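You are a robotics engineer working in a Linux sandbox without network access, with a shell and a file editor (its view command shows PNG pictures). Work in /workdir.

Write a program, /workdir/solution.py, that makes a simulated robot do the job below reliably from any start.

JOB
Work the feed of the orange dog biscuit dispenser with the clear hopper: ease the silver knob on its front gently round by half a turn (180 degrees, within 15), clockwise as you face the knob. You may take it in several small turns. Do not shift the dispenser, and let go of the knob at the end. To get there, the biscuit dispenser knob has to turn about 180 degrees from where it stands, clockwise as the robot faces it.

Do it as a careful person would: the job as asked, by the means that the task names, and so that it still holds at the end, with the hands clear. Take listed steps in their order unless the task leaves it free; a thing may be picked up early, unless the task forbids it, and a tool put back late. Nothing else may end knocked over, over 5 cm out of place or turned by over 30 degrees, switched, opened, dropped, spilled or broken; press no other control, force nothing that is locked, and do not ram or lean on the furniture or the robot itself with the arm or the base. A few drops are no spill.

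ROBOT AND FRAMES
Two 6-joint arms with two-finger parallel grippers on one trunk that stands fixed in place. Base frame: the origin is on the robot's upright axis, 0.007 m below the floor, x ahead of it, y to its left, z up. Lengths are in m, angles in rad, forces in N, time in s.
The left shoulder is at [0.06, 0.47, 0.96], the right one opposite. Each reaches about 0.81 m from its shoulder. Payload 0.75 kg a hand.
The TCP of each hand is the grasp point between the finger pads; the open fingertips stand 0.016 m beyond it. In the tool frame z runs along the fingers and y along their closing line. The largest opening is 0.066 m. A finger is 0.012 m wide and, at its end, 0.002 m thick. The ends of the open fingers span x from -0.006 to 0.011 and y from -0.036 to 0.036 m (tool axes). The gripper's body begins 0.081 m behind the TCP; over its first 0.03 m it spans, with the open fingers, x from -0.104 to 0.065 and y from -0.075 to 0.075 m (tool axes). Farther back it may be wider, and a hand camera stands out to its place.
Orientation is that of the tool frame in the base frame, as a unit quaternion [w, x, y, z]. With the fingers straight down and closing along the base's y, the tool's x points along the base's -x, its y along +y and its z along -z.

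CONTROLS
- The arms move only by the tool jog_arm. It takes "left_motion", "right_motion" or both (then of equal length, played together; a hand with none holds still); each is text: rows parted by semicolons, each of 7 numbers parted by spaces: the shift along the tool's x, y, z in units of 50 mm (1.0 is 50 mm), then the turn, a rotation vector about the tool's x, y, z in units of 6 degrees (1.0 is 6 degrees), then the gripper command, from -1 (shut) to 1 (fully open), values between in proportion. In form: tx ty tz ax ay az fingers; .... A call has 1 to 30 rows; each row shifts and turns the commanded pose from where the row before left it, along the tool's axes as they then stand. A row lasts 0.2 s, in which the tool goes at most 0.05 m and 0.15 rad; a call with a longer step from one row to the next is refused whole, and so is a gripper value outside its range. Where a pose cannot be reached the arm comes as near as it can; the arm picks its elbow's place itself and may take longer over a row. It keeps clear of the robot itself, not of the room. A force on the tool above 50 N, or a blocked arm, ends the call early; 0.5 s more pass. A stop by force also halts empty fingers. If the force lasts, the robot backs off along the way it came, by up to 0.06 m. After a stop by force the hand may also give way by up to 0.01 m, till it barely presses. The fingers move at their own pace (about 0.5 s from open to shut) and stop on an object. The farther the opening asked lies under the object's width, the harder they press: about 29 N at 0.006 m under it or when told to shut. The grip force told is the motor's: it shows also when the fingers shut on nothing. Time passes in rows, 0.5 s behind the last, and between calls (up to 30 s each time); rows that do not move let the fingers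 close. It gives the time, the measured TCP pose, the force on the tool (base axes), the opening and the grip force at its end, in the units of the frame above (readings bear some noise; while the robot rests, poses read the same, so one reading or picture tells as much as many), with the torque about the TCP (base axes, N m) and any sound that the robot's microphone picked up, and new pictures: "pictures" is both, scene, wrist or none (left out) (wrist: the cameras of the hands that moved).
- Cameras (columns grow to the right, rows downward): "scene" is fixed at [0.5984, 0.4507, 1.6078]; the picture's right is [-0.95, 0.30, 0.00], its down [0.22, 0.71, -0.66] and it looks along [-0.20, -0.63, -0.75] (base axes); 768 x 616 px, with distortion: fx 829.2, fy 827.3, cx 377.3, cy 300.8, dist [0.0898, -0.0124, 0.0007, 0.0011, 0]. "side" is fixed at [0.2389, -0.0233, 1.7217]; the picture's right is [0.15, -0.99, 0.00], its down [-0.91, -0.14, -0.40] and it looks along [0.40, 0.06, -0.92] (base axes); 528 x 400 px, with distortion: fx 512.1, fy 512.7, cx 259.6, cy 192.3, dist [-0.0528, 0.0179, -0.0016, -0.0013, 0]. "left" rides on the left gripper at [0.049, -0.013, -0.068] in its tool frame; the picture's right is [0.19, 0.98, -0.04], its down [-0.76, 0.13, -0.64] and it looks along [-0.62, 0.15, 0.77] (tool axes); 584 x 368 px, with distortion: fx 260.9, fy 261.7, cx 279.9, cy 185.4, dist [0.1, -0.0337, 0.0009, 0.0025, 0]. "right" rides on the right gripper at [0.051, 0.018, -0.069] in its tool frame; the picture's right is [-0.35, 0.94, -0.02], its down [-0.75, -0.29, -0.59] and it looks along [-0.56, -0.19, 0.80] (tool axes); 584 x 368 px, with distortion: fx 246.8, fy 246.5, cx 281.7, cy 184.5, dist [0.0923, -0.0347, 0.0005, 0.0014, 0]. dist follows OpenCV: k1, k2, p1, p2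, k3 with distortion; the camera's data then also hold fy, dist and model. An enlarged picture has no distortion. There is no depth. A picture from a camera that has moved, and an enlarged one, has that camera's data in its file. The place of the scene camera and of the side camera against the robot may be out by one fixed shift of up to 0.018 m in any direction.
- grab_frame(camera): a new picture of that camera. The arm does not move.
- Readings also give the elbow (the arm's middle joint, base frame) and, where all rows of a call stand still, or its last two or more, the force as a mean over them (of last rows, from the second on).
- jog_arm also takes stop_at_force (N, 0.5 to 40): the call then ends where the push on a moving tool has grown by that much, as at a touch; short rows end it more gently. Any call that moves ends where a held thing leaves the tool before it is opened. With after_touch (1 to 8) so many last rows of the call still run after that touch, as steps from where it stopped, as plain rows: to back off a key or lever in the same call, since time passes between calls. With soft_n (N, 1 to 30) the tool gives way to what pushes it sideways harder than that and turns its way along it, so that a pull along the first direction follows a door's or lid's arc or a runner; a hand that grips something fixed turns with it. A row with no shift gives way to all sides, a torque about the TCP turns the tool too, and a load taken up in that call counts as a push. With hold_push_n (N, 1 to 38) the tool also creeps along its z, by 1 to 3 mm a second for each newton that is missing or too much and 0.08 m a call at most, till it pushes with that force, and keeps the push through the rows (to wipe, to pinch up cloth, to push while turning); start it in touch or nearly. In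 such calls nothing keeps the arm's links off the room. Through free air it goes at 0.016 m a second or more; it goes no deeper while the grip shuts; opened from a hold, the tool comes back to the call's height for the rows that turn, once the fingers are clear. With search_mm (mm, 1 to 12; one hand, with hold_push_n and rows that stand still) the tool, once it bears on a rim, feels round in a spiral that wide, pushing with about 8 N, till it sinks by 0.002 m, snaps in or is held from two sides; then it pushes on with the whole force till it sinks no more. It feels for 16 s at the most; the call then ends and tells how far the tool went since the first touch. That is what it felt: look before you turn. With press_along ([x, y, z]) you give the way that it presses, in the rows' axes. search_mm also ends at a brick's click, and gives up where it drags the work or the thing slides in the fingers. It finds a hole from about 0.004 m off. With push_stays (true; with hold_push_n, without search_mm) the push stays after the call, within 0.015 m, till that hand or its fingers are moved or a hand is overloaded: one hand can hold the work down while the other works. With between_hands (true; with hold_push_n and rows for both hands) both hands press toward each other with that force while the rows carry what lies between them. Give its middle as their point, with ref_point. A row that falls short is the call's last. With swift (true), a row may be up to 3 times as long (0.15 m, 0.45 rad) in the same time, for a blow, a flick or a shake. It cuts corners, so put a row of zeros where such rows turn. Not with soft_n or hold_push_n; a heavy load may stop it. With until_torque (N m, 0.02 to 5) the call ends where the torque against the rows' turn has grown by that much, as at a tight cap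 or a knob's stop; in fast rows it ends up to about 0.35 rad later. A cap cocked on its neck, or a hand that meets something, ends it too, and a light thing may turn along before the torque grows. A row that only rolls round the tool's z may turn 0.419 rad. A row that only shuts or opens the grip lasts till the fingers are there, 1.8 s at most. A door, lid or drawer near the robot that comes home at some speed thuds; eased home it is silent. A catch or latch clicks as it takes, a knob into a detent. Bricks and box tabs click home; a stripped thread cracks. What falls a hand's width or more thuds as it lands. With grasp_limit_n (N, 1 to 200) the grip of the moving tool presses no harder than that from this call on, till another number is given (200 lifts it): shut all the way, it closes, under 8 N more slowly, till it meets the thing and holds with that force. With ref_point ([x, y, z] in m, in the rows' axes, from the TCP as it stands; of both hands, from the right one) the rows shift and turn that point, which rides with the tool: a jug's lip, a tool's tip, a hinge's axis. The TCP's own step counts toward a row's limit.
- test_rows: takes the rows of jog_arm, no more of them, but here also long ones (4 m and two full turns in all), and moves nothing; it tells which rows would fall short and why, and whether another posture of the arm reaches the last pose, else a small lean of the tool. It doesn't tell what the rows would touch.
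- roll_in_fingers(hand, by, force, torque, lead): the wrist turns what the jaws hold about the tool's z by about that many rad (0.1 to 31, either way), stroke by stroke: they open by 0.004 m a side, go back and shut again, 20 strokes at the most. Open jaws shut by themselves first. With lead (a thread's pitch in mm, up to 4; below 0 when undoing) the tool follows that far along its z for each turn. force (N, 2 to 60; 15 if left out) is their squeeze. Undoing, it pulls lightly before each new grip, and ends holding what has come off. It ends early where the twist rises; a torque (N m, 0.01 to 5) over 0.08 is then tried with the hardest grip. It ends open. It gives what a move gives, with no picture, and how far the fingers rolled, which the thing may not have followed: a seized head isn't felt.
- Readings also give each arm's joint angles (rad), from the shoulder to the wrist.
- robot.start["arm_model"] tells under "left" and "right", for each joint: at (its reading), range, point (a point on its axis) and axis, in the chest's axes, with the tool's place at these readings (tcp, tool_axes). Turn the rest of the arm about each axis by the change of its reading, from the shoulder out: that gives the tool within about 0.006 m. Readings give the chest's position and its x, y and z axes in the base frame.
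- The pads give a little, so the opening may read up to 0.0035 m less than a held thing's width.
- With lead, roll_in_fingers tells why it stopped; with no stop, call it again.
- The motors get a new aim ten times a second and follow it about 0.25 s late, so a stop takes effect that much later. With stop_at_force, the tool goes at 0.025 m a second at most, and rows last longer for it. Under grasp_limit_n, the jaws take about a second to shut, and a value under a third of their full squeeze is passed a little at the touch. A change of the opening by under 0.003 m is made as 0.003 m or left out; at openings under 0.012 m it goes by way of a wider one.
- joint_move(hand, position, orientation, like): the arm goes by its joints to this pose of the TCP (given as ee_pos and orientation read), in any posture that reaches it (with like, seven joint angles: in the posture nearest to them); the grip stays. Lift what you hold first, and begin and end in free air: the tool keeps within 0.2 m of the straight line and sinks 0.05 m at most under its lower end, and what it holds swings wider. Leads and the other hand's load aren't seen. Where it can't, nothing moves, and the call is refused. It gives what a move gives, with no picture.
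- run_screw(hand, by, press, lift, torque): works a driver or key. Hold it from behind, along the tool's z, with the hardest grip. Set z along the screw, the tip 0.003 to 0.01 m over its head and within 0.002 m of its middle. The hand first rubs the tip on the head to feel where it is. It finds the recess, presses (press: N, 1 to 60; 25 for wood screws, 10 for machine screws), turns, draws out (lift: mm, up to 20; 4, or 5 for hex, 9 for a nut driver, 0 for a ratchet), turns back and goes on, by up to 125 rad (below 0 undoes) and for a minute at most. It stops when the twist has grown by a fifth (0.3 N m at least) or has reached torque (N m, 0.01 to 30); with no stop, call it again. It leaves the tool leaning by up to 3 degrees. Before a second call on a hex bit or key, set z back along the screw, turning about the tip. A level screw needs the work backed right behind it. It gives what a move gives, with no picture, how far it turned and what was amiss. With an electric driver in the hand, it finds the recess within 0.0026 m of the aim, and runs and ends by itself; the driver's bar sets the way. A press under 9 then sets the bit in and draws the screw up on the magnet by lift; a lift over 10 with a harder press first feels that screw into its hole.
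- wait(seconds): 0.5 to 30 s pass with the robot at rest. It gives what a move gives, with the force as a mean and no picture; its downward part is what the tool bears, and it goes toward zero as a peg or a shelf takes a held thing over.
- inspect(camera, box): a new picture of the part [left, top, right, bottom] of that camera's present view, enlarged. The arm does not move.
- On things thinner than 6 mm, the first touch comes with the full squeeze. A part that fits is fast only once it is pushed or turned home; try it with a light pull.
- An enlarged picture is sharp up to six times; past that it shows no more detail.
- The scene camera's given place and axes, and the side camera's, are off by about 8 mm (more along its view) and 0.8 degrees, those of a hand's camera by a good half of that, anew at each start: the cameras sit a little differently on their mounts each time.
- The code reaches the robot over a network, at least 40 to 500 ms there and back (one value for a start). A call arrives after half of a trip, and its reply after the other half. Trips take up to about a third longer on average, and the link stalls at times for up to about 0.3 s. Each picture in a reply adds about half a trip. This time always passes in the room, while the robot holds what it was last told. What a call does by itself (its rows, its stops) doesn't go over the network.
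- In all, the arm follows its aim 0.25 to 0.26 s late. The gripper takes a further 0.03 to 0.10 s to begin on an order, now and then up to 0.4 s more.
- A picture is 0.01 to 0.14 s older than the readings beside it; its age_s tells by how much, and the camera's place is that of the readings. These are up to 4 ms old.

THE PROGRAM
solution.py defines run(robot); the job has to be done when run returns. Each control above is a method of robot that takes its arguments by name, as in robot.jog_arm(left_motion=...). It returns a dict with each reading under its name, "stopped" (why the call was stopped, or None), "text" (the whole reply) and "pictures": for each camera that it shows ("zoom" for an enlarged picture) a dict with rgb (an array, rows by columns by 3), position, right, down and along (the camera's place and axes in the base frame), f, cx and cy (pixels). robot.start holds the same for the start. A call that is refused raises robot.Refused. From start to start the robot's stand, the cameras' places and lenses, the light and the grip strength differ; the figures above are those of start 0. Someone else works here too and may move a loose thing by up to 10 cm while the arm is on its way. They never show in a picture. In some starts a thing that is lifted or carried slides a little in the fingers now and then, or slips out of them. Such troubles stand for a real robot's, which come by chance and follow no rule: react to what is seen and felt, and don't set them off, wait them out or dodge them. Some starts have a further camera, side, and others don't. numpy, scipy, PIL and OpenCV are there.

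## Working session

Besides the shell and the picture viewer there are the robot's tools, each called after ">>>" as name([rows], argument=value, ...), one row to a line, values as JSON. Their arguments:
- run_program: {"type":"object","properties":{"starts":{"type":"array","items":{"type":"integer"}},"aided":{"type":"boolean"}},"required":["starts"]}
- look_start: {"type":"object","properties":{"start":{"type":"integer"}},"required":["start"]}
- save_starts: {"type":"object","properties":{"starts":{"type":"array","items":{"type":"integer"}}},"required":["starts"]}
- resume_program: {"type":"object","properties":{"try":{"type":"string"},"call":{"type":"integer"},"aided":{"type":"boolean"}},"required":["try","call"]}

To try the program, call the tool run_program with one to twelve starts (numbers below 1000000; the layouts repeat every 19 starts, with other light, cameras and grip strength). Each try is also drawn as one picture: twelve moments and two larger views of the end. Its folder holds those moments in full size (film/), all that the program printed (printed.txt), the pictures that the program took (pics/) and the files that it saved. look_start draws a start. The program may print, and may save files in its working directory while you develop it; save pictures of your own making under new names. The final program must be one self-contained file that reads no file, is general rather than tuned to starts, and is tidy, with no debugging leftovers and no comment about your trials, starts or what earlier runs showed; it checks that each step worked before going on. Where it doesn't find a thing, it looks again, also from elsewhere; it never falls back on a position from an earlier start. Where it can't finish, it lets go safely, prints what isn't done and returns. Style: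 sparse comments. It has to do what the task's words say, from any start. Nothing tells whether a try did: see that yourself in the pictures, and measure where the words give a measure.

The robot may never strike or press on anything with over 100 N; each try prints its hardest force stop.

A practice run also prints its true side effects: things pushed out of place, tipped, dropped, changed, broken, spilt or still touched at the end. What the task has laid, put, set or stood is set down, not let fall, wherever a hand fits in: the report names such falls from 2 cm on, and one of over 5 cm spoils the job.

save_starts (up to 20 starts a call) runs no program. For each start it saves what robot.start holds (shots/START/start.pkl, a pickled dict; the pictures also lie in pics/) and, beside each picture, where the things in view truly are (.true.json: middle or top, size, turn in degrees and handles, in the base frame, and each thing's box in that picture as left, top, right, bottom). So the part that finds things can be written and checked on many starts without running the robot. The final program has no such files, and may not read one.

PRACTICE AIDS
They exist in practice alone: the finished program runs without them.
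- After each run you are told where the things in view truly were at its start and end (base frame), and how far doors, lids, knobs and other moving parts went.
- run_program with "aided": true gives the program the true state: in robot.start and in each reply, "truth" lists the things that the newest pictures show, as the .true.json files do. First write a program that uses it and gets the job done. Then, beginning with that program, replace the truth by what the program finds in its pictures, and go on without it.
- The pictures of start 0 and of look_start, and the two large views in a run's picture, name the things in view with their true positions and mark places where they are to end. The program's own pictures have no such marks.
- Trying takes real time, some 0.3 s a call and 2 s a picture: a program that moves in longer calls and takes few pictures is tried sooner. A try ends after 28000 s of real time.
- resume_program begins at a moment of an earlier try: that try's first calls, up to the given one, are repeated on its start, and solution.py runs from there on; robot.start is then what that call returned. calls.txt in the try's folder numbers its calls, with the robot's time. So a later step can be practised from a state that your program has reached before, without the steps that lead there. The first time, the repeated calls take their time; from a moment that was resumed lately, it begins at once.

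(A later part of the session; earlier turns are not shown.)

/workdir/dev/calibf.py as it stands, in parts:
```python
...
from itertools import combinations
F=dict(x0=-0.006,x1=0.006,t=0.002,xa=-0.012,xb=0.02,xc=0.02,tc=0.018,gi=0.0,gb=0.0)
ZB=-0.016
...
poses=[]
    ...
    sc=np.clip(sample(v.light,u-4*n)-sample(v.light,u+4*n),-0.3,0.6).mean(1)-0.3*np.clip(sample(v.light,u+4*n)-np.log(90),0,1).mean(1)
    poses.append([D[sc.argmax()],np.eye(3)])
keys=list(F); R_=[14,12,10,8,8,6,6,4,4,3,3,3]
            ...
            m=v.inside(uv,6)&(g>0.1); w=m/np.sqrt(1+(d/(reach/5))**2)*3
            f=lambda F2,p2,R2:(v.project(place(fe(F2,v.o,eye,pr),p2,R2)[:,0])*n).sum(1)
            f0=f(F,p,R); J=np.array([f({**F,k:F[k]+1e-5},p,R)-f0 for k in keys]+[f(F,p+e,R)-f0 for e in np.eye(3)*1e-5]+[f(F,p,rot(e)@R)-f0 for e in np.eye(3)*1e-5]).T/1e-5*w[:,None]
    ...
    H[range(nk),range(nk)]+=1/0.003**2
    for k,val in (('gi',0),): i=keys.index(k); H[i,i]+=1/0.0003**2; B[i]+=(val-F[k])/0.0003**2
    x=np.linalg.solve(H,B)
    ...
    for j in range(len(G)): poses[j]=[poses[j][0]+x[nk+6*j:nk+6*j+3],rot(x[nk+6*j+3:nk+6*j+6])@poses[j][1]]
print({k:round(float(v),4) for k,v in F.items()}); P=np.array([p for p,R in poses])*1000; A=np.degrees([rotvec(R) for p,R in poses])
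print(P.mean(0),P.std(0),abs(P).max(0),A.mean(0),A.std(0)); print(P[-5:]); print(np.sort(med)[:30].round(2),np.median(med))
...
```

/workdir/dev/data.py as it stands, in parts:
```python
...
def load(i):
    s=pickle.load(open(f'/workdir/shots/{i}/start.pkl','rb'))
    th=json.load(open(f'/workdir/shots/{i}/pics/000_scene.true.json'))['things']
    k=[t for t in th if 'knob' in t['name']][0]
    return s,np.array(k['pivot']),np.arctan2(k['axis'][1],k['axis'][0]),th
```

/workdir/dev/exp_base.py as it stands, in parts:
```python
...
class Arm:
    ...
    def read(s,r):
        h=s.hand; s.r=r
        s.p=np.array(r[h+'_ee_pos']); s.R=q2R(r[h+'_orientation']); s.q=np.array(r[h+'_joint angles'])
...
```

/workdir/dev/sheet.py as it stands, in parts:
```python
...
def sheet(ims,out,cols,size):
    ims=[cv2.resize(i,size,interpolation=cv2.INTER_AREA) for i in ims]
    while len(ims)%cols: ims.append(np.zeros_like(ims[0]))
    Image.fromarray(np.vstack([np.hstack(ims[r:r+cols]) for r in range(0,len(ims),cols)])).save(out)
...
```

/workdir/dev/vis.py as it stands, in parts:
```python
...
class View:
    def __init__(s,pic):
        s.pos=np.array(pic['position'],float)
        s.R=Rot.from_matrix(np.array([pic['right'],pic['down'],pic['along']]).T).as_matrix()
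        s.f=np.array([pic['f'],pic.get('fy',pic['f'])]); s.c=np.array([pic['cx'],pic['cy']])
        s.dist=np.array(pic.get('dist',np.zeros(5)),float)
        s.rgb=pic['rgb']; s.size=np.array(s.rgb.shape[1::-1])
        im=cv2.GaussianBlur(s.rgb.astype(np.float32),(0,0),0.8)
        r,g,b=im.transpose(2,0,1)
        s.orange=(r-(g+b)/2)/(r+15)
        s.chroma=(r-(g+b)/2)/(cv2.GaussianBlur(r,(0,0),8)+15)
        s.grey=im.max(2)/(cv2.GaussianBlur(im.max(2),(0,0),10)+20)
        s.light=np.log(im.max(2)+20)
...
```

View /workdir/v/s.png

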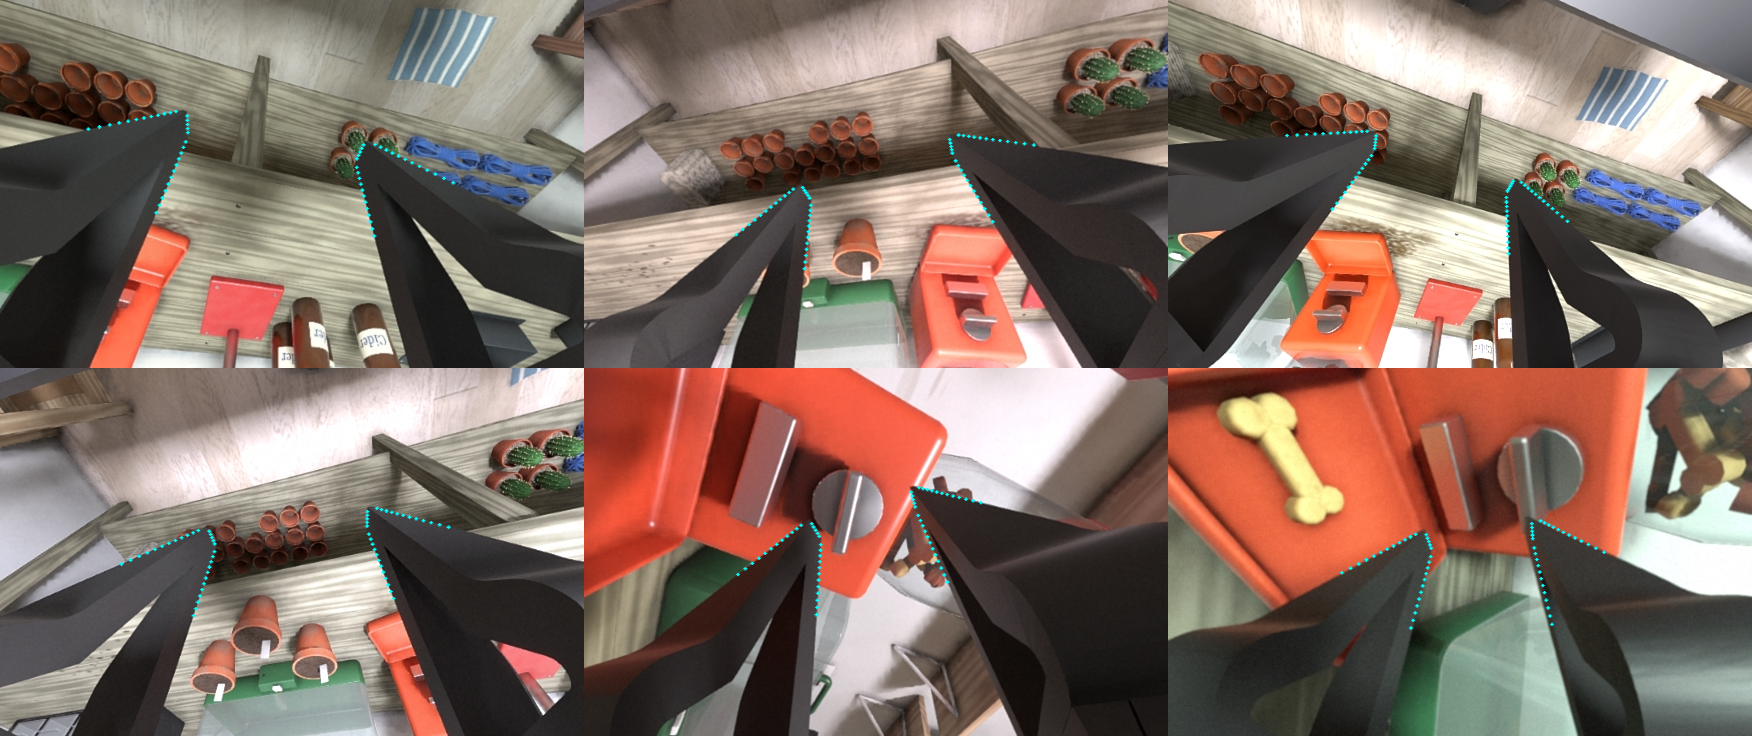

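```bash
cd /workdir/dev; python3 - <<'EOF'
s=open('calibf.py').read()
s=s.replace("F=dict(x0=-0.006,x1=0.006,t=0.002,xa=-0.012,xb=0.02,xc=0.02,tc=0.018,gi=0.0,gb=0.0)","F=dict(x0=-0.0024,x1=0.0075,t=0.002,xa=-0.0136,xb=0.017,xc=0.014,tc=0.016,gi=0.0,gb=0.003,zt=0.016)")
s=s.replace(",.016]",",F['zt']]")
s=s.replace("    poses.append([D[sc.argmax()]","    sc-=0.004*((D/0.005)**2).sum(1)\n    poses.append([D[sc.argmax()]")
s=s.replace("            f=lambda","            if it>=8 and (m&(abs(d)<1.3)).mean()<0.65: w=w*0\n            f=lambda")
s=s.replace("P=np.array([p for p,R in poses])*1000;","P=np.array([p for p,R in poses if abs(p).max()>1e-5])*1000; print(len(P)); Pc=np.array([p@g[0].R for (p,R),g in zip(poses,G) if abs(p).max()>1e-5])*1000; print('cam frame',Pc.mean(0),Pc.std(0),abs(Pc).max(0));")
open('calibf.py','w').write(s)
EOF
python3 calibf.py; sed -i 's/1\/0.0003\*\*2/1\/0.003**2/; s/\/0.0003\*\*2/\/0.003**2/' calibf.py; python3 calibf.py
```

```text
{'x0': -0.0014, 'x1': 0.0084, 't': 0.0022, 'xa': -0.0129, 'xb': 0.0173, 'xc': 0.0149, 'tc': 0.0161, 'gi': 0.0001, 'gb': 0.0033, 'zt': 0.0161}
76
cam frame [ 0.0606 -0.0706 -0.1051] [3.1593 2.8235 5.0154] [ 9.1072  7.8025 14.2099]
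[ 0.0043 -0.1995 -0.0195] [3.6837 3.1865 4.4004] [10.7032  8.9566 14.8224] [ 0.0536  0.0082 -0.0009] [0.2329 0.2659 0.2684]
[[ 0.8751 -5.129  -5.1981]
 [ 0.8021 -5.3533 -5.1102]
 [ 0.4521  2.6975 -2.9326]
 [-3.1685  2.      1.2059]
 [-3.2345 -1.9904  3.331 ]]
[0.02 0.03 0.05 0.05 0.05 0.09 0.16 0.17 0.21 0.5  0.59 0.66 0.66 0.66 0.66 0.67 0.67 0.69 0.69 0.69 0.69 0.71 0.71 0.71 0.71 0.71 0.72 0.72 0.72 0.72] 0.8103448275862069
{'x0': -0.0014, 'x1': 0.0084, 't': 0.0022, 'xa': -0.0129, 'xb': 0.0173, 'xc': 0.0149, 'tc': 0.0161, 'gi': 0.0001, 'gb': 0.0033, 'zt': 0.0161}
76
cam frame [ 0.0606 -0.0705 -0.105 ] [3.1594 2.8236 5.0156] [ 9.1071  7.8029 14.2105]
[ 0.0043 -0.1995 -0.0195] [3.6838 3.1866 4.4006] [10.7033  8.9565 14.8229] [ 0.0536  0.0082 -0.0009] [0.2329 0.266  0.2684]
[[ 0.8749 -5.1286 -5.1974]
 [ 0.8017 -5.3534 -5.1097]
 [ 0.4522  2.6983 -2.9323]
 [-3.1692  1.9991  1.2073]
 [-3.2347 -1.9914  3.3314]]
[0.02 0.03 0.05 0.05 0.05 0.09 0.16 0.17 0.21 0.5  0.59 0.66 0.66 0.66 0.66 0.67 0.67 0.69 0.69 0.69 0.69 0.71 0.71 0.71 0.71 0.71 0.72 0.72 0.72 0.72] 0.8103448275862069
```

>>> save_starts(starts=[40,41,42,43,44,45,46,47,48,49,50,51,52,53,54,55,56,57,58,59])

```text
shots/40: start.pkl, pics/000_scene.true.json, pics/000_right.true.json, pics/000_left.true.json, pics/000_side.true.json
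shots/41: start.pkl, pics/000_scene.true.json, pics/000_right.true.json, pics/000_left.true.json, pics/000_side.true.json
shots/42: start.pkl, pics/000_scene.true.json, pics/000_right.true.json, pics/000_left.true.json, pics/000_side.true.json
shots/43: start.pkl, pics/000_scene.true.json, pics/000_right.true.json, pics/000_left.true.json, pics/000_side.true.json
shots/44: start.pkl, pics/000_scene.true.json, pics/000_right.true.json, pics/000_left.true.json, pics/000_side.true.json
shots/45: start.pkl, pics/000_scene.true.json, pics/000_right.true.json, pics/000_left.true.json, pics/000_side.true.json
shots/46: start.pkl, pics/000_scene.true.json, pics/000_right.true.json, pics/000_left.true.json, pics/000_side.true.json
shots/47: start.pkl, pics/000_scene.true.json, pics/000_right.true.json, pics/000_left.true.json, pics/000_side.true.json
shots/48: start.pkl, pics/000_scene.true.json, pics/000_right.true.json, pics/000_left.true.json, pics/000_side.true.json
shots/49: start.pkl, pics/000_scene.true.json, pics/000_right.true.json, pics/000_left.true.json, pics/000_side.true.json
shots/50: start.pkl, pics/000_scene.true.json, pics/000_right.true.json, pics/000_left.true.json, pics/000_side.true.json
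shots/51: start.pkl, pics/000_scene.true.json, pics/000_right.true.json, pics/000_left.true.json, pics/000_side.true.json
shots/52: start.pkl, pics/000_scene.true.json, pics/000_right.true.json, pics/000_left.true.json, pics/000_side.true.json
shots/53: start.pkl, pics/000_scene.true.json, pics/000_right.true.json, pics/000_left.true.json, pics/000_side.true.json
shots/54: start.pkl, pics/000_scene.true.json, pics/000_right.true.json, pics/000_left.true.json, pics/000_side.true.json
shots/55: start.pkl, pics/000_scene.true.json, pics/000_right.true.json, pics/000_left.true.json, pics/000_side.true.json
shots/56: start.pkl, pics/000_scene.true.json, pics/000_right.true.json, pics/000_left.true.json, pics/000_side.true.json
shots/57: start.pkl, pics/000_scene.true.json, pics/000_right.true.json, pics/000_left.true.json, pics/000_side.true.json
shots/58: start.pkl, pics/000_scene.true.json, pics/000_right.true.json, pics/000_left.true.json, pics/000_side.true.json
shots/59: start.pkl, pics/000_scene.true.json, pics/000_right.true.json, pics/000_left.true.json, pics/000_side.true.json
```

```bash
cd /workdir/dev; python3 - <<'EOF'
import pickle
for d,t in (('006_start9','in'),('006_start6','pre0'),('004_start8','pre1')):
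    for tag,_,_,r in pickle.load(open(f'../runs/{d}/log.pkl','rb')):
        if tag==t: print(d,[l for l in r['text'].split('\n') if not l.startswith(('left_','right_','chest'))],[k for k in r if not k.startswith(('left_','right_'))])
EOF
cat > part1.py <<'EOF'
"""Turn the biscuit dispenser's knob half a turn clockwise."""
from collections import namedtuple
from itertools import combinations, product

import cv2
import numpy as np
from scipy.ndimage import map_coordinates
from scipy.spatial.transform import Rotation

X, Y, Z = np.eye(3)
DEG = np.pi / 180

# Dispenser frame: origin on the knob's axis, x into the housing, z up.
# A box is (low corner, high corner, edge radius). Positive knob angles are clockwise.
BODY = ((0.007, -0.075, -0.115), (0.138, 0.075, 0.045), 0.011)
TRAY = ((-0.1145, -0.075, -0.115), (0.007, 0.075, -0.090), 0.003)
HOPPER = ((0.007, -0.065, 0.045), (0.138, 0.065, 0.240), 0.0)
FIN = ((-0.026, -0.025, -0.005), (-0.0025, 0.025, 0.005), 0.002)
FIN_FRONT, DISC_FRONT, DISC_RADIUS = FIN[0][0], FIN[1][0], 0.0237

# End of a finger in the tool frame, y from its pad: three corners at the tip, three behind.
TIP = 0.016
FINGER = np.array([[-0.0014, 0, TIP], [0.0084, 0, TIP], [0.0084, 0.0022, TIP],
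                   [-0.0129, 0.0033, -TIP], [0.0173, 0.0033, -TIP], [0.0149, 0.0161, -TIP]])


class Setback(Exception):
    """A step did not work; the hand backs off and looks again."""


# ---------------------------------------------------------------- geometry

def rot(vector):
    return Rotation.from_rotvec(vector).as_matrix()


def rotvec(matrix):
    return Rotation.from_matrix(matrix).as_rotvec()


def norm(v):
    return np.linalg.norm(v, axis=-1)


def unit(v):
    return v / np.maximum(norm(v), 1e-12)[..., None]


def fold(angle):
    """The fin looks the same every half turn: reduce to within a quarter turn of zero."""
    return (angle + np.pi / 2) % np.pi - np.pi / 2


class Pose(namedtuple("Pose", "p R")):
    def outer(self, points):
        return np.asarray(points) @ self.R.T + self.p

    def inner(self, points):
        return (np.asarray(points) - self.p) @ self.R

    def then(self, other):
        return Pose(self.outer(other.p), self.R @ other.R)

    def to(self, other):
        return Pose(self.inner(other.p), self.R.T @ other.R)

    @property
    def yaw(self):
        return np.arctan2(self.R[1, 0], self.R[0, 0])


class Outline:
    """Silhouette of a convex solid with rounded edges, as seen from eye."""

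    def __init__(self, corners, eye, radius=0.0, ends=None):
        self.eye, self.radius = eye, radius
        pairs = np.array([p for p in combinations(range(len(corners)), 2) if ends is None or p[0] < ends])
        a, b = corners[pairs.T]
        normals = unit(np.cross(a - eye, b - eye))
        side = normals @ (corners - eye).T
        sign = (side.max(1) < 1e-8) * 1.0 - (side.min(1) > -1e-8)
        self.a, self.b, self.normals = (v[sign != 0] for v in (a, b, normals * sign[:, None]))

    @classmethod
    def of_box(cls, box, eye, turn=0.0):
        low, high, radius = box
        corners = np.array(list(product(*zip(np.add(low, radius), np.subtract(high, radius)))))
        return cls(corners @ rot(X * turn).T, eye, radius)

    def covers(self, points, margin):
        return ((points - self.eye) @ self.normals.T < self.radius + margin).all(-1)

    def edges(self, step, trim):
        """Rows of (point, tangent, outward normal)."""
        rows = []
        for a, b, normal in zip(self.a, self.b, self.normals):
            length, tangent = norm(b - a), unit(b - a)
            for s in np.linspace(trim, length - trim, max(0, int((length - 2 * trim) / step + 1))):
                rows.append([a + s * tangent + self.radius * normal, tangent, normal])
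        return np.reshape(rows, (-1, 3, 3))


def housing_edges(eye):
    """Outline of body and tray; the normals point away from the orange."""
    body, tray, hopper = (Outline.of_box(box, eye) for box in (BODY, TRAY, HOPPER))
    parts = ((body.edges(0.004, 0.002), tray), (tray.edges(0.005, 0.012), body))
    rows = np.vstack([e[~other.covers(e[:, 0], 0.003)] for e, other in parts])
    behind = (rows[:, 0, 0] > 0.02) | (eye[0] > -0.02)
    return rows[~(behind & hopper.covers(rows[:, 0], 0.0))]


def disc_edges(eye, fin=None):
    """Rim of the knob's disc; the normals point away from the orange."""
    angles = np.arange(72) * 5 * DEG
    out = np.outer(np.cos(angles), Y) + np.outer(np.sin(angles), Z)
    rows = np.stack([DISC_RADIUS * out + DISC_FRONT * X, np.cross(out, X), -out], 1)
    return rows if fin is None else rows[~Outline.of_box(FIN, eye, fin).covers(rows[:, 0], 0.002)]


def finger_outlines(eye, opening):
    return [Outline((FINGER + Y * opening / 2) * [1, side, 1], eye, ends=3) for side in (-1, 1)]


def finger_edges(eye, opening):
    """Outline of both fingertips; the normals point into the dark."""
    rows = np.vstack([o.edges(0.002, 0.0018) for o in finger_outlines(eye, opening)])
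    return rows * [[1], [1], [-1]]


# ---------------------------------------------------------------- vision

def sample(image, uv):
    return map_coordinates(image, [uv[..., 1], uv[..., 0]], order=1, mode="nearest")


def blur(image, sigma):
    return cv2.GaussianBlur(image, (0, 0), sigma)


class View:
    """A picture with its camera; for a hand camera also the tool's pose and opening."""

    def __init__(self, picture, tool=None, opening=None):
        axes = np.array([picture["right"], picture["down"], picture["along"]]).T
        self.pose = Pose(np.array(picture["position"], float), rot(rotvec(axes)))
        self.tool, self.opening = tool, opening
        self.focal = np.array([picture["f"], picture.get("fy", picture["f"])])
        self.centre = np.array([picture["cx"], picture["cy"]])
        self.dist = np.r_[picture.get("dist", []), np.zeros(5)][:5]
        self.rgb = blur(picture["rgb"].astype(np.float32), 0.8)
        self.size = np.array(self.rgb.shape[1::-1])
        red, green, blue = cv2.split(self.rgb)
        chroma, light = red - (green + blue) / 2, self.rgb.max(2)
        # Of each pair, the first ignores shading and the second places edges without bias.
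        self.orange = (chroma / (red + 15), chroma / (blur(red, 8) + 15))
        self.light = (np.log(light + 20), light / (blur(light, 10) + 20))

    def project(self, points):
        d = self.pose.inner(points)
        x, y = np.moveaxis(d[..., :2] / np.maximum(d[..., 2:], 1e-3), -1, 0)
        k1, k2, p1, p2, k3 = self.dist
        r2 = np.minimum(x * x + y * y, 2.5)
        k = 1 + r2 * (k1 + r2 * (k2 + r2 * k3)) + np.clip(2 * (p1 * y + p2 * x), -0.05, 0.05)
        return np.stack([x * k + p2 * r2, y * k + p1 * r2], -1) * self.focal + self.centre

    def inside(self, uv, margin=4):
        return ((uv >= margin) & (uv < self.size - margin)).all(-1)

    def clear_of_fingers(self, points):
        if self.tool is None:
            return np.ones(points.shape[:-1], bool)
        one, other = finger_outlines(self.tool.inner(self.pose.p), self.opening)
        points = self.tool.inner(points)
        return ~(one.covers(points, 0.002) | other.covers(points, 0.002))

    def trace(self, edges, pose):
        """Edge points in the room and in the picture, with their normals in the picture."""
        points = pose.outer(edges[:, 0])
        uv = self.project(points)
        tangent, across = (self.project(points + 1e-4 * edges[:, k] @ pose.R.T) - uv for k in (1, 2))
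        normal = unit(tangent)[:, ::-1] * [1, -1]
        return points, uv, normal * np.sign((across * normal).sum(1))[:, None]


def find_steps(image, uv, normal, reach):
    """Offset and height of the clearest downward step along each normal."""
    s = np.arange(-reach - 1, reach + 1.01, 0.5)
    values = sample(image, uv[:, None] + s[:, None] * normal[:, None])
    drop, s = values[:, :-4] - values[:, 4:], s[2:-2]
    best = np.clip((drop * (1 - 0.5 * (s / reach) ** 2)).argmax(1), 1, len(s) - 2)
    a, b, c = (drop[np.arange(len(uv)), best + k] for k in (-1, 0, 1))
    return s[best] + 0.5 * np.clip(0.5 * (a - c) / np.minimum(a - 2 * b + c, -1e-6), -1, 1), b


def align(groups, pose, prior, spread, reaches):
    """Fit a pose to picture edges. groups(pose) lists (view, image pair, edges).

    Returns the pose and, for each group, how many points matched and how many were in view."""
    for reach in reaches:
        A, b = [np.diag(1 / spread)], [np.r_[prior.p - pose.p, rotvec(prior.R @ pose.R.T)] / spread]
        support = []
        for view, images, edges in groups(pose):
            points, uv, normal = view.trace(edges, pose)
            offset, height = find_steps(images[reach <= 3], uv, normal, reach)
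            found = view.inside(uv) & (height > 0.06)
            support.append(((found & (abs(offset) < 1.5)).sum(), view.inside(uv).sum()))
            moves = [*np.eye(3), *(np.cross(axis, points - pose.p) for axis in np.eye(3))]
            J = np.stack([((view.project(points + 1e-5 * m) - uv) * normal).sum(1) / 1e-5 for m in moves], 1)
            weight = found / (1 + (2.5 * offset / reach) ** 2)
            A.append(J * weight[:, None])
            b.append(offset * weight)
        step = np.linalg.lstsq(np.vstack(A), np.concatenate(b), rcond=None)[0]
        pose = Pose(pose.p + step[:3], rot(step[3:]) @ pose.R)
    return pose, np.array(support)


def contrast(view, image, edges, pose, shifts, width, cap):
    """For each shift of the pose, the mean step in the image across the edges."""
    points, _, normal = view.trace(edges, pose)
    uv = view.project(points + shifts[:, None])
    step = sample(image, uv - width * normal) - sample(image, uv + width * normal)
    return (np.clip(step, -cap / 2, cap) * view.inside(uv)).sum(1) / (cap * max(len(edges), 1))


def grid(*axes):
    return np.stack(np.meshgrid(*axes, indexing="ij"), -1).reshape(-1, len(axes))


def rough_places(view, count=6):
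    """Upright poses with orange on tray and body, but neither around the tray nor on the knob."""
    mask = blur(np.clip((view.orange[0] - 0.33) / 0.08, -1, 1), 1.5)
    patches = [(1.0, grid([-0.10, -0.07, -0.04], [-0.06, -0.02, 0.02, 0.06], [-0.10])),
               (0.7, grid([0.018], [-0.06, 0.06], [-0.09, -0.05, -0.01, 0.035])),
               (0.3, grid([0.07, 0.12], [-0.066, 0.066], [-0.06, 0.03])),
               (-0.5, grid([-0.14], [-0.06, -0.02, 0.02, 0.06], [-0.10])),
               (-0.7, grid([-0.10, -0.07, -0.04], [-0.10, 0.10], [-0.10])),
               (-0.3, grid([-0.018, -0.008], [-0.008, 0.008], [0.0]))]

    def colour(points):
        uv = view.project(points)
        return (sample(mask, uv) * view.inside(uv)).mean(1)

    places = grid(np.arange(0.3, 1.0, 0.012), np.arange(-0.6, 0.6, 0.012), np.arange(0.80, 1.16, 0.03))
    places = places[colour(places[:, None] + grid([-0.02, 0.02], [-0.02, 0.02], [-0.10])) > 0.2]
    rated = []
    for yaw in np.arange(-78, 79, 6) * DEG:
        R = rot(Z * yaw)
        knobs = places + 0.065 * R[:, 0]
        score = sum(weight * colour(knobs[:, None] + points @ R.T) for weight, points in patches)
        rated += [(score[i], Pose(knobs[i], R)) for i in np.argsort(-score)[:3] if score[i] > 1.3]
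    return [pose for _, pose in sorted(rated, key=lambda item: -item[0])[:count]]


def locate_in(view):
    """The dispenser's pose from one distant picture and a weight for it, or None."""
    def groups(pose):
        eye = pose.inner(view.pose.p)
        fin = Outline.of_box(FIN, eye).edges(0.004, 0.002) * [[1], [1], [-1]]
        parts = (housing_edges(eye), fin[fin[:, 0, 0] < FIN_FRONT + 0.003])
        return [(view, view.orange, e[view.clear_of_fingers(pose.outer(e[:, 0]))]) for e in parts]

    tilt = 0.008 if view.tool is None else 0.04
    spread = np.array([0.02, 0.02, 0.03, tilt, tilt, 0.1])
    best = None
    for guess in rough_places(view):
        pose, support = align(groups, guess, guess, spread, (12, 9, 6, 5, 3, 3))
        matched, seen = support[0]
        weight = matched * matched / max(seen, 1)
        if matched >= 35 and matched >= 0.45 * seen and (best is None or weight > best[1]):
            best = pose, weight
    return best


def locate(views):
    """The upright pose on which the pictures agree, or None."""
    found = [(view, *result) for view in views for result in [locate_in(view)] if result]
    if not found:
        return None
    best = max(found, key=lambda item: item[2])[1]
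    found = [f for f in found if norm(f[1].p - best.p) < 0.06 and abs(f[1].yaw - best.yaw) < 10 * DEG]
    rays = [unit(pose.p - view.pose.p) for view, pose, _ in found]
    trust = [weight * (np.eye(3) - 0.8 * np.outer(ray, ray)) for ray, (_, _, weight) in zip(rays, found)]
    p = np.linalg.solve(sum(trust), sum(W @ pose.p for W, (_, pose, _) in zip(trust, found)))
    return Pose(p, rot(Z * np.average([f[1].yaw for f in found], weights=[f[2] for f in found])))


def calibrate(views):
    """Where the fingers appear in the tool frame, if the hand camera's given place is believed."""
    def groups(pose):
        return [(v, v.light, finger_edges(pose.inner(v.pose.p), v.opening)) for v in views]

    given = Pose(np.zeros(3), np.eye(3))
    shifts = grid(*[np.arange(-8, 9) * 0.002] * 3)
    score = np.mean([contrast(v, im[0], e[::2], given, shifts, 4, 0.5) for v, im, e in groups(given)], 0)
    guess = Pose(shifts[np.argmax(score - 0.005 * (norm(shifts) / 0.005) ** 2)], given.R)
    pose, support = align(groups, guess, given, np.repeat([0.005, 0.008], 3), (8, 6, 5, 3, 3, 3))
    if support[:, 0].sum() < 0.5 * support[:, 1].sum():
        raise Setback("the hand camera does not show the fingers clearly")
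    return pose


def fin_angle(view, pose):
    """Direction of the straight lines on the fin's front, and how much it stands out."""
    angles = np.arange(-90, 90, 0.5) * DEG
    strip = grid([FIN_FRONT + 0.001], np.linspace(-0.021, 0.021, 22), np.linspace(-0.008, 0.008, 33))
    points = pose.outer(np.einsum("aij,pj->api", rot(np.outer(angles, X)), strip)).reshape(-1, 22, 33, 3)
    uv = view.project(points)
    shown = view.inside(uv) & view.clear_of_fingers(points)
    shade = sample(np.log(view.rgb[..., 1] + 20), uv)
    slope = np.clip(shade[..., 2:] - shade[..., :-2], -0.15, 0.15) * (shown[..., 2:] & shown[..., :-2])
    score = (slope.mean(1) ** 2).sum(1)
    best = angles[score.argmax()]
    return best, score.max() / max(score[abs(fold(angles - best)) > 25 * DEG].max(), 1e-9)


def sight(view, guess, doubt):
    """The dispenser's pose and the fin's angle from a close picture; doubt is the guess's error in m."""
    def groups(pose):
        eye = pose.inner(view.pose.p)
        parts = (disc_edges(eye, fin), housing_edges(eye))
        return [(view, view.orange, e[view.clear_of_fingers(pose.outer(e[:, 0]))]) for e in parts]

    fin = None
    ray = unit(guess.p - view.pose.p)
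    side = unit(np.cross(ray, Z))
    across = np.arange(-doubt, doubt + 1e-6, 0.002)
    deep = np.linspace(-0.7 * doubt, 0.7 * doubt, 1 + 2 * int(doubt / 0.012))
    shifts = grid(across, across, deep) @ np.array([side, np.cross(ray, side), ray])
    score = sum(contrast(view, im[0], e[::2], guess, shifts, 4, 0.25) for _, im, e in groups(guess))
    pose = Pose(guess.p + shifts[score.argmax()], guess.R)
    spread = np.repeat([doubt / 2, 0.03], 3)
    pose, _ = align(groups, pose, guess, spread, (12, 10, 8, 6, 5))
    fin, _ = fin_angle(view, pose)
    pose, (disc, housing) = align(groups, pose, guess, spread, (5, 3, 3, 3))
    if disc[0] < max(12, 0.45 * disc[1]) or housing[0] < max(8, 0.35 * housing[1]):
        raise Setback("the hand camera does not show the knob where it was expected")
    fin, clarity = fin_angle(view, pose)
    return pose, fin if clarity > 1.5 else None
EOF
cat > t_loc.py <<'EOF'
from part1 import *; from data import load; import time,sys
np.set_printoptions(precision=1,suppress=True,linewidth=200)
E=[]
for i in range(int(sys.argv[1]),int(sys.argv[2])):
    s,pv,yaw,_=load(i); out=f'{i}'; t=time.time(); bad=False
    for c in ('scene','side'):
        if c not in s['pictures']: continue
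        r=locate_in(View(s['pictures'][c]))
        if r: e=np.r_[(r[0].p-pv)*1000,(r[0].yaw-yaw)/DEG]; E.append([c=='side',*e,r[1]]); out+=f' {c} {e} w={r[1]:.0f}'; bad|=norm(e[:3])>27 or abs(e[3])>3
        else: out+=f' {c} none'; bad=True
    if bad: print(out,f'{time.time()-t:.1f}s')
E=np.array(E)
for k in (0,1): e=E[E[:,0]==k,1:]; print(len(e),e.mean(0),e.std(0),e.min(0),e.max(0))
EOF
time python3 t_loc.py 0 60
```

```text
006_start9 ['t: 16.5', 'right hand out of reach, approached as far as the arm can: row 8 (row 8: joint 6 at its end (1 is at the shoulder); short by 0.004 m and 0.0 rad)', "right joints allow a turn about the tool's z of: [6.109, 0.0]"] ['stopped', 'text', 't', 'right hand out of reach, approached as far as the arm can', "right joints allow a turn about the tool's z of", 'chest position', 'chest axes', 'truth', 'pictures']
006_start6 ['t: 6.8', "right hand out of reach, approached as far as the arm can: row 2 (row 2: the arm can't take that pose from this posture; short by 0.015 m and 0.0 rad)", "right joints allow a turn about the tool's z of: [4.712, -3.665]"] ['stopped', 'text', 't', 'right hand out of reach, approached as far as the arm can', "right joints allow a turn about the tool's z of", 'chest position', 'chest axes', 'truth', 'pictures']
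004_start8 ['t: 11.7', 'left hand out of reach, approached as far as the arm can: row 5 (row 5: joint 6 at its end (1 is at the shoulder); short by 0.001 m and 0.14 rad)', "left joints allow a turn about the tool's z of: [6.109, 0.0]"] ['stopped', 'text', 't', 'left hand out of reach, approached as far as the arm can', "left joints allow a turn about the tool's z of", 'chest position', 'chest axes', 'truth', 'pictures']
5 scene [-13.1 -19.2  18.7   0.2] w=117 side [-3.4  5.9  0.1 -0.3] w=147 2.7s
7 scene none side [-0.7  4.5 13.9 -0.8] w=153 2.4s
11 scene [20.8 -1.7 31.  -0.1] w=35 side [  1.5 -10.   17.2  -0.5] w=155 1.8s
12 scene none side [ 1.6  4.6 -6.9 -0.5] w=119 1.6s
13 scene [-4.9 10.5  8.5  0.2] w=57 side [-0.7 -8.3 26.  -0.4] w=91 1.3s
14 scene [10.5  6.5 11.5  0.7] w=49 side [  98.4  240.3 -106.1    5.2] w=61 1.5s
15 scene none side [-4.6 -5.   0.8 -0.6] w=115 1.4s
17 scene none side [-10.3   5.3  -8.8  -0.4] w=134 1.6s
19 scene none side [-2.2  7.   3.9 -0.1] w=71 1.6s
20 scene [ 1.2 -6.4 -0.8 -0.2] w=93 side [ 103.6  249.4 -110.1  -17. ] w=51 1.5s
21 scene [-22.9 -63.3 -87.9  -1.3] w=44 side [ 3.   1.2 13.6 -0.6] w=118 1.7s
22 scene none side [-1.9  6.  -2.2  0.1] w=155 1.7s
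25 scene [-22.2   9.2 -36.6  -0.2] w=37 side [-3.5 -6.9  5.9 -0.5] w=78 1.7s
43 scene [ 11.8 -23.7   9.3  -0.3] w=43 side [  7.1 -13.7  -0.8  -0.2] w=141 2.4s
54 [-2.9 -0.4  3.5  0.1 59.4] [10.  12.5 17.7  0.7 23.6] [-23.3 -63.3 -87.9  -1.4  22.8] [ 20.8  19.3  31.    1.7 134. ]
60 [  2.6   7.5   1.8  -0.4 129.1] [19.  44.5 21.7  2.3 30. ] [ -12.8  -16.6 -110.1  -17.    50.7] [103.6 249.4  26.    5.2 161. ]
real	1m48.522s
user	1m46.629s
sys	0m1.491s
```

```bash
cd /workdir/dev; cat > t_show.py <<'EOF'
from part1 import *; from data import load; import sys; from sheet import sheet
np.set_printoptions(precision=0,suppress=True,linewidth=200)
ims=[]
for a in sys.argv[1:]:
    i,c=a.split(':'); s,pv,yaw,_=load(int(i)); v=View(s['pictures'][c]); G=rough_places(v)
    print(a,[np.r_[(g.p-pv)*1000,(g.yaw-yaw)/DEG].astype(int).tolist() for g in G])
    im=cv2.applyColorMap(np.clip(v.orange[0]*320,0,255).astype(np.uint8),cv2.COLORMAP_VIRIDIS)[...,::-1].copy()
    for g in G[:1]:
        for u in v.project(g.outer(housing_edges(g.inner(v.pose.p))[:,0])): cv2.circle(im,tuple(u.astype(int)),1,(255,0,0),-1)
    u=v.project(pv-0.05*Z); ims.append(cv2.getRectSubPix(im,(360,360),tuple(u)))
sheet(ims,'../v/s.png',5,(360,360))
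EOF
python3 t_show.py 7:scene 12:scene 15:scene 17:scene 19:scene 21:scene 22:scene 25:scene 14:side 20:side
```

```text
7:scene [[-22, -109, -105, -11], [-20, -42, -45, -5], [-34, -133, -165, -11], [-24, -115, -105, -17], [-20, -30, -15, -5], [-34, -121, -135, -11]]
12:scene [[23, 23, -25, -6], [12, -6, 4, -12], [12, 5, -25, -12], [11, -13, 4, -18], [23, 35, -55, -6], [12, 17, -25, -12]]
15:scene [[16, -10, 0, 6], [16, -34, -30, 6], [5, 20, 29, 12], [5, -3, 0, 12], [16, 13, 29, 6], [5, 8, 0, 12]]
17:scene [[-9, 34, 72, 8], [-9, 22, 42, 8], [-9, -1, 12, 8], [-8, 5, 12, 14], [-8, -6, 12, 14], [-8, -18, -17, 14]]
19:scene [[19, 5, -1, 18], [18, -13, -31, 12], [18, 10, -1, 12], [18, -1, -1, 12], [7, 29, 28, 18], [18, 35, 28, 24]]
21:scene [[-15, -25, -20, -2], [-28, -67, -110, 3], [-19, -17, -50, 15], [-27, -73, -110, -2], [-16, -19, -20, 3], [-4, -8, 9, -8]]
22:scene [[8, 20, -26, -18], [9, 27, -26, -12], [10, 34, -26, -6], [-18, 50, -56, -48], [9, 3, 3, -12], [-18, 74, -86, -48]]
25:scene [[-47, 49, -75, -4], [-51, 66, -105, 1], [-59, 85, -135, -4], [-4, -10, -15, -16], [-16, 1, -45, -16], [-63, 90, -135, 1]]
14:side [[97, 250, -141, 13], [97, 262, -171, 13], [97, 262, -141, 13], [95, 269, -171, 19], [95, 257, -141, 19], [95, 257, -111, 19]]
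20:side [[103, 253, -115, -10], [115, 265, -175, -10], [103, 253, -145, -10], [114, 272, -175, -4], [102, 272, -175, -4], [102, 260, -115, -4]]
```

View /workdir/v/s.png

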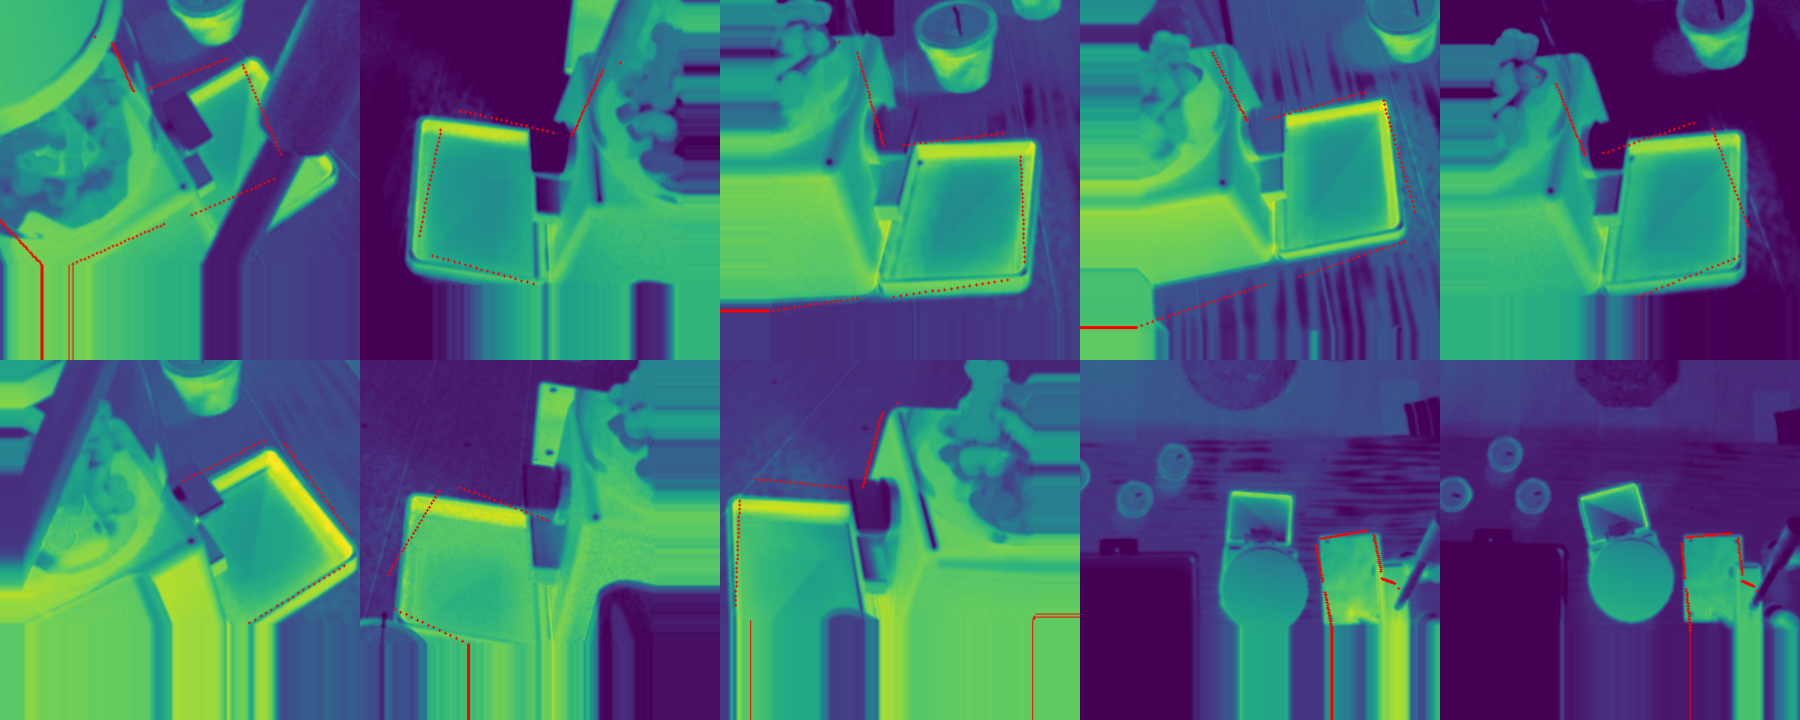

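```bash
cd /workdir/dev; python3 - <<'EOF'
s=open('part1.py').read()
a=s.index('def rough_places'); b=s.index('def locate(views)')
s=s[:a]+'''def orange_mask(view):
    """About 1 on orange and red, -1 elsewhere, whatever the picture's colour cast."""
    pale = (view.orange[0] < np.percentile(view.orange[0], 70)) & (view.rgb.max(2) > np.median(view.rgb))
    white = view.rgb[pale].mean(0) if pale.any() else np.ones(3)
    red, green, blue = cv2.split(view.rgb * (white.mean() / white).astype(np.float32))
    return np.clip(((red - (green + blue) / 2) / (red + 15) - 0.26) / 0.12, -1, 1)


def colour_score(view, mask, knobs, R):
    """High with orange on tray and body, but neither around the tray nor on the fin."""
    patches = [(1.0, grid([-0.10, -0.07, -0.04], [-0.06, -0.02, 0.02, 0.06], [-0.10])),
               (0.7, grid([0.018], [-0.06, 0.06], [-0.09, -0.05, -0.01, 0.035])),
               (0.3, grid([0.07, 0.12], [-0.066, 0.066], [-0.06, 0.03])),
               (0.3, grid([0.03, 0.11], [-0.04, 0.04], [0.23])),
               (-0.5, grid([-0.135], [-0.06, -0.02, 0.02, 0.06], [-0.10])),
               (-0.7, grid([-0.10, -0.07, -0.04], [-0.10, 0.10], [-0.10])),
               (-0.4, grid([-0.018, -0.010], [-0.008, 0.008], [0.003]))]
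    score = 0
    for weight, points in patches:
        uv = view.project(knobs[..., None, :] + points @ R.T)
        score = score + weight * (sample(mask, uv) * view.inside(uv)).mean(-1)
    return score


def shifts_along_view(view, pose, across, deep):
    ray = unit(pose.p - view.pose.p)
    side = unit(np.cross(ray, view.pose.R[:, 1]))
    return grid(across, across, deep) @ np.array([side, np.cross(ray, side), ray])


def best_apart(rated, count, distance):
    """The best poses of (score, pose) pairs, with distance(a, b) over 1 between any two."""
    kept = []
    for _, pose in sorted(rated, key=lambda item: -item[0]):
        if len(kept) < count and all(distance(pose, other) > 1 for other in kept):
            kept.append(pose)
    return kept


def rough_places(view, mask):
    """Candidate poses: the whole workspace is searched by colour, the best spots by outline."""
    trays = grid(np.arange(0.25, 0.95, 0.012), np.arange(-0.6, 0.6, 0.012), np.arange(0.72, 1.05, 0.03))
    uv = view.project(trays)
    trays = trays[view.inside(uv) & (sample(blur(mask, 12), uv) > -0.3)]
    rated = []
    for R in rot(np.outer(np.arange(-80, 81, 8) * DEG, Z)):
        knobs = trays + R @ [0.065, 0, 0.10]
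        score = colour_score(view, mask, knobs, R)
        rated += [(score[i], Pose(knobs[i], R)) for i in np.argsort(-score)[:100] if score[i] > 1.5]

    def bearing_apart(a, b):
        return norm(unit(a.p - view.pose.p) - unit(b.p - view.pose.p)) / 0.08

    places = []
    for spot in best_apart(rated, 2, bearing_apart):
        shifts = shifts_along_view(view, spot, np.arange(-6, 7) * 0.004, np.arange(-4, 5) * 0.03)
        width = 0.005 * view.focal[0] / norm(spot.p - view.pose.p)
        soft, near = blur(mask, width / 2), []
        for R in rot(np.outer(spot.yaw + np.arange(-21, 22, 3) * DEG, Z)):
            pose = Pose(spot.p, R)
            score = contrast(view, soft, housing_edges(pose.inner(view.pose.p))[::2], pose, shifts, width, 2)
            top = np.argsort(-score)[:20]
            score = score[top] + 0.15 * colour_score(view, mask, spot.p + shifts[top], R)
            near += [(s, Pose(spot.p + shift, R)) for s, shift in zip(score, shifts[top])]
        places += best_apart(near, 3, lambda a, b: norm(a.p - b.p) / 0.04 + abs(a.yaw - b.yaw) / 0.1)
    return places


def locate_in(view):
    """The dispenser's pose from one distant picture and a weight for it, or None."""
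    def groups(pose):
        eye = pose.inner(view.pose.p)
        fin = Outline.of_box(FIN, eye).edges(0.004, 0.002) * [[1], [1], [-1]]
        parts = (housing_edges(eye), fin[fin[:, 0, 0] < FIN_FRONT + 0.003])
        return [(view, (mask / 4, view.orange[1]), view.unhidden(e, pose)) for e in parts]

    mask = orange_mask(view)
    tilt = 0.008 if view.tool is None else 0.04
    spread = np.array([0.02, 0.02, 0.03, tilt, tilt, 0.1])
    best = None
    for guess in rough_places(view, mask):
        pose, support = align(groups, guess, guess, spread, (9, 6, 5, 3, 3))
        matched, seen = support[0]
        colour = colour_score(view, mask, pose.p, pose.R)
        weight = matched * matched / max(seen, 1) * (colour - 1.5)
        if matched >= max(35, 0.45 * seen) and colour > 1.8 and (best is None or weight > best[1]):
            best = pose, weight, colour, matched / seen
    return best


'''+s[b:]
s=s.replace('''    def trace(self''','''    def unhidden(self, edges, pose):
        return edges[self.clear_of_fingers(pose.outer(edges[:, 0]))]

    def trace(self''')
s=s.replace("e[view.clear_of_fingers(pose.outer(e[:, 0]))]","view.unhidden(e, pose)")
s=s.replace('''    ray = unit(guess.p - view.pose.p)
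    side = unit(np.cross(ray, Z))
    across = np.arange(-doubt, doubt + 1e-6, 0.002)
''','').replace("shifts = grid(across, across, deep) @ np.array([side, np.cross(ray, side), ray])","shifts = shifts_along_view(view, guess, np.arange(-doubt, doubt + 1e-6, 0.002), deep)")
open('part1.py','w').write(s)
EOF
sed -i "s/\*e,r\[1\]\]/*e,*r[1:]]/; s/w={r\[1\]:.0f}/w={np.array(r[1:])}/; s/precision=1/precision=2/" t_loc.py
export OMP_NUM_THREADS=1; time (python3 t_loc.py 0 30 & python3 t_loc.py 30 60; wait)
```

```text
30 scene [12.4   4.8  23.83 -0.08] w=[57.55  2.99  0.6 ] side [-0.85 -0.92  5.36 -0.21] w=[230.29   3.07   1.  ] 3.4s
43 scene [ 11.83 -23.83   9.49  -0.33] w=[62.86  2.98  0.9 ] side [  7.21 -13.71  -1.24  -0.15] w=[282.13   3.51   0.94] 4.1s
30 [-1.28  1.68  7.3   0.16 94.58  2.99  0.88] [ 8.73  9.41 12.2   0.6  32.13  0.24  0.09] [-20.49 -23.83 -15.79  -1.19  45.69   2.16   0.6 ] [ 13.75  21.82  24.14   1.69 157.43   3.34   1.  ]
30 [ -0.91  -0.94   7.82  -0.13 253.97   3.41   0.98] [ 5.67  6.64  7.83  0.54 63.86  0.26  0.03] [-13.43 -16.69 -17.21  -2.03 101.52   2.68   0.9 ] [ 10.09  11.49  21.13   0.87 341.32   3.79   1.  ]
5 scene [-13.29 -19.19  18.73   0.24] w=[189.51   3.11   0.94] side [-4.84  5.49  3.32 -0.24] w=[349.37   3.86   0.92] 4.9s
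7 scene none side [-2.04  3.94 16.09 -0.71] w=[308.72   3.63   0.96] 4.2s
9 scene [ 7.34 -9.77  7.94 -1.08] w=[120.08   2.94   0.88] side [  6.47 -16.54  31.31  -3.7 ] w=[11.76  1.91  0.59] 3.8s
11 scene [20.    0.12 29.66  0.08] w=[55.53  2.89  0.65] side [  1.12 -10.19  19.66  -0.58] w=[357.17   3.8    0.99] 3.8s
13 scene [-4.93 11.52  7.55  0.64] w=[104.46   3.02   0.9 ] side [ 122.33  264.19 -189.48   -8.61] w=[18.32  2.05  0.79] 2.8s
14 scene [11.56  5.11 14.79  0.92] w=[83.49  3.27  0.69] side [  -3.9    -4.22 -140.02   -0.62] w=[64.67  2.49  0.7 ] 3.4s
20 scene [ 1.27 -6.16 -1.13 -0.17] w=[158.88   3.12   0.95] side [-13.22  -0.12  25.14  -0.28] w=[134.84   2.67   1.  ] 3.4s
22 scene [ 111.88  484.97 -189.23   -5.24] w=[20.8   2.09  0.6 ] side [-1.93  6.03 -1.8   0.08] w=[339.72   3.69   1.  ] 3.6s
29 scene [-19.    41.98 -53.63   0.07] w=[68.47  3.02  0.96] side [ 0.59 -2.03  4.59 -0.77] w=[160.61   3.28   0.99] 2.8s
29 [  0.07  16.7   -1.8   -0.11 100.76   2.91   0.87] [23.48 89.24 38.1   1.13 45.97  0.28  0.11] [ -23.32  -19.19 -189.23   -5.24   20.8     2.09    0.6 ] [111.88 484.97  29.66   1.1  213.82   3.33   0.99]
30 [  2.79   8.25  -3.87  -0.66 238.42   3.31   0.95] [ 22.81  47.89  44.24   1.65 102.35   0.52   0.1 ] [ -13.22  -16.54 -189.48   -8.61   11.76    1.91    0.59] [122.33 264.19  31.31   0.44 368.02   3.86   1.  ]
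real	1m49.497s
user	3m21.897s
sys	0m4.172s
```

```bash
cd /workdir/dev; cat > t_show.py <<'EOF'
from part1 import *; from data import load; import sys; from sheet import sheet
np.set_printoptions(precision=0,suppress=True,linewidth=200)
ims=[];ms=[]
for a in sys.argv[1:]:
    i,c=a.split(':'); s,pv,yaw,_=load(int(i)); v=View(s['pictures'][c]); m=orange_mask(v); G=rough_places(v,m)
    print(a,[np.r_[(g.p-pv)*1000,(g.yaw-yaw)/DEG].astype(int).tolist() for g in G])
    im=s['pictures'][c]['rgb'].copy(); r=locate_in(v)
    for g in (r[:1] if r else []):
        for u in v.project(g.outer(housing_edges(g.inner(v.pose.p))[:,0])): cv2.circle(im,tuple(u.astype(int)),1,(0,255,255),-1)
    u=v.project(pv-0.05*Z); ims.append(cv2.getRectSubPix(im,(360,360),tuple(u))); ms.append(cv2.getRectSubPix(np.dstack([(m*127+128).astype(np.uint8)]*3),(360,360),tuple(u)))
sheet(ims+ms,'../v/s.png',len(ims),(280,280))
EOF
python3 t_show.py 7:scene 22:scene 29:scene 9:side 13:side 14:side
```

```text
7:scene [[-11, -7, 24, -4], [-6, -2, 21, 1], [-1, -14, 26, -10], [-44, -139, -26, -22], [-11, -44, 50, 1], [-13, -58, 60, -4]]
22:scene [[-22, 113, -121, -61], [-34, 109, -126, -67], [-34, 112, -123, -25], [105, 462, -171, -2], [109, 487, -187, 0], [109, 484, -190, -5]]
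29:scene [[-10, 8, -23, -1], [-17, 30, -42, 1], [-24, 55, -59, 4], [37, 449, -200, -25], [28, 497, -235, -31], [26, 472, -217, -28]]
9:side [[5, -17, 26, -5], [5, -11, 27, 0], [0, -7, -2, -2], [85, 262, -13, 41], [103, 254, -81, 11], [98, 261, -44, 29]]
13:side [[-32, -15, 15, 0], [-4, -12, 17, 3], [-9, -8, -103, 3], [109, 250, -77, -8], [123, 261, -166, -8], [110, 246, -46, -5]]
14:side [[100, 245, -151, 3], [98, 236, -92, 6], [99, 265, -270, 3], [7, -2, 28, -1], [6, -3, 58, 1], [-8, -5, -182, -1]]
```

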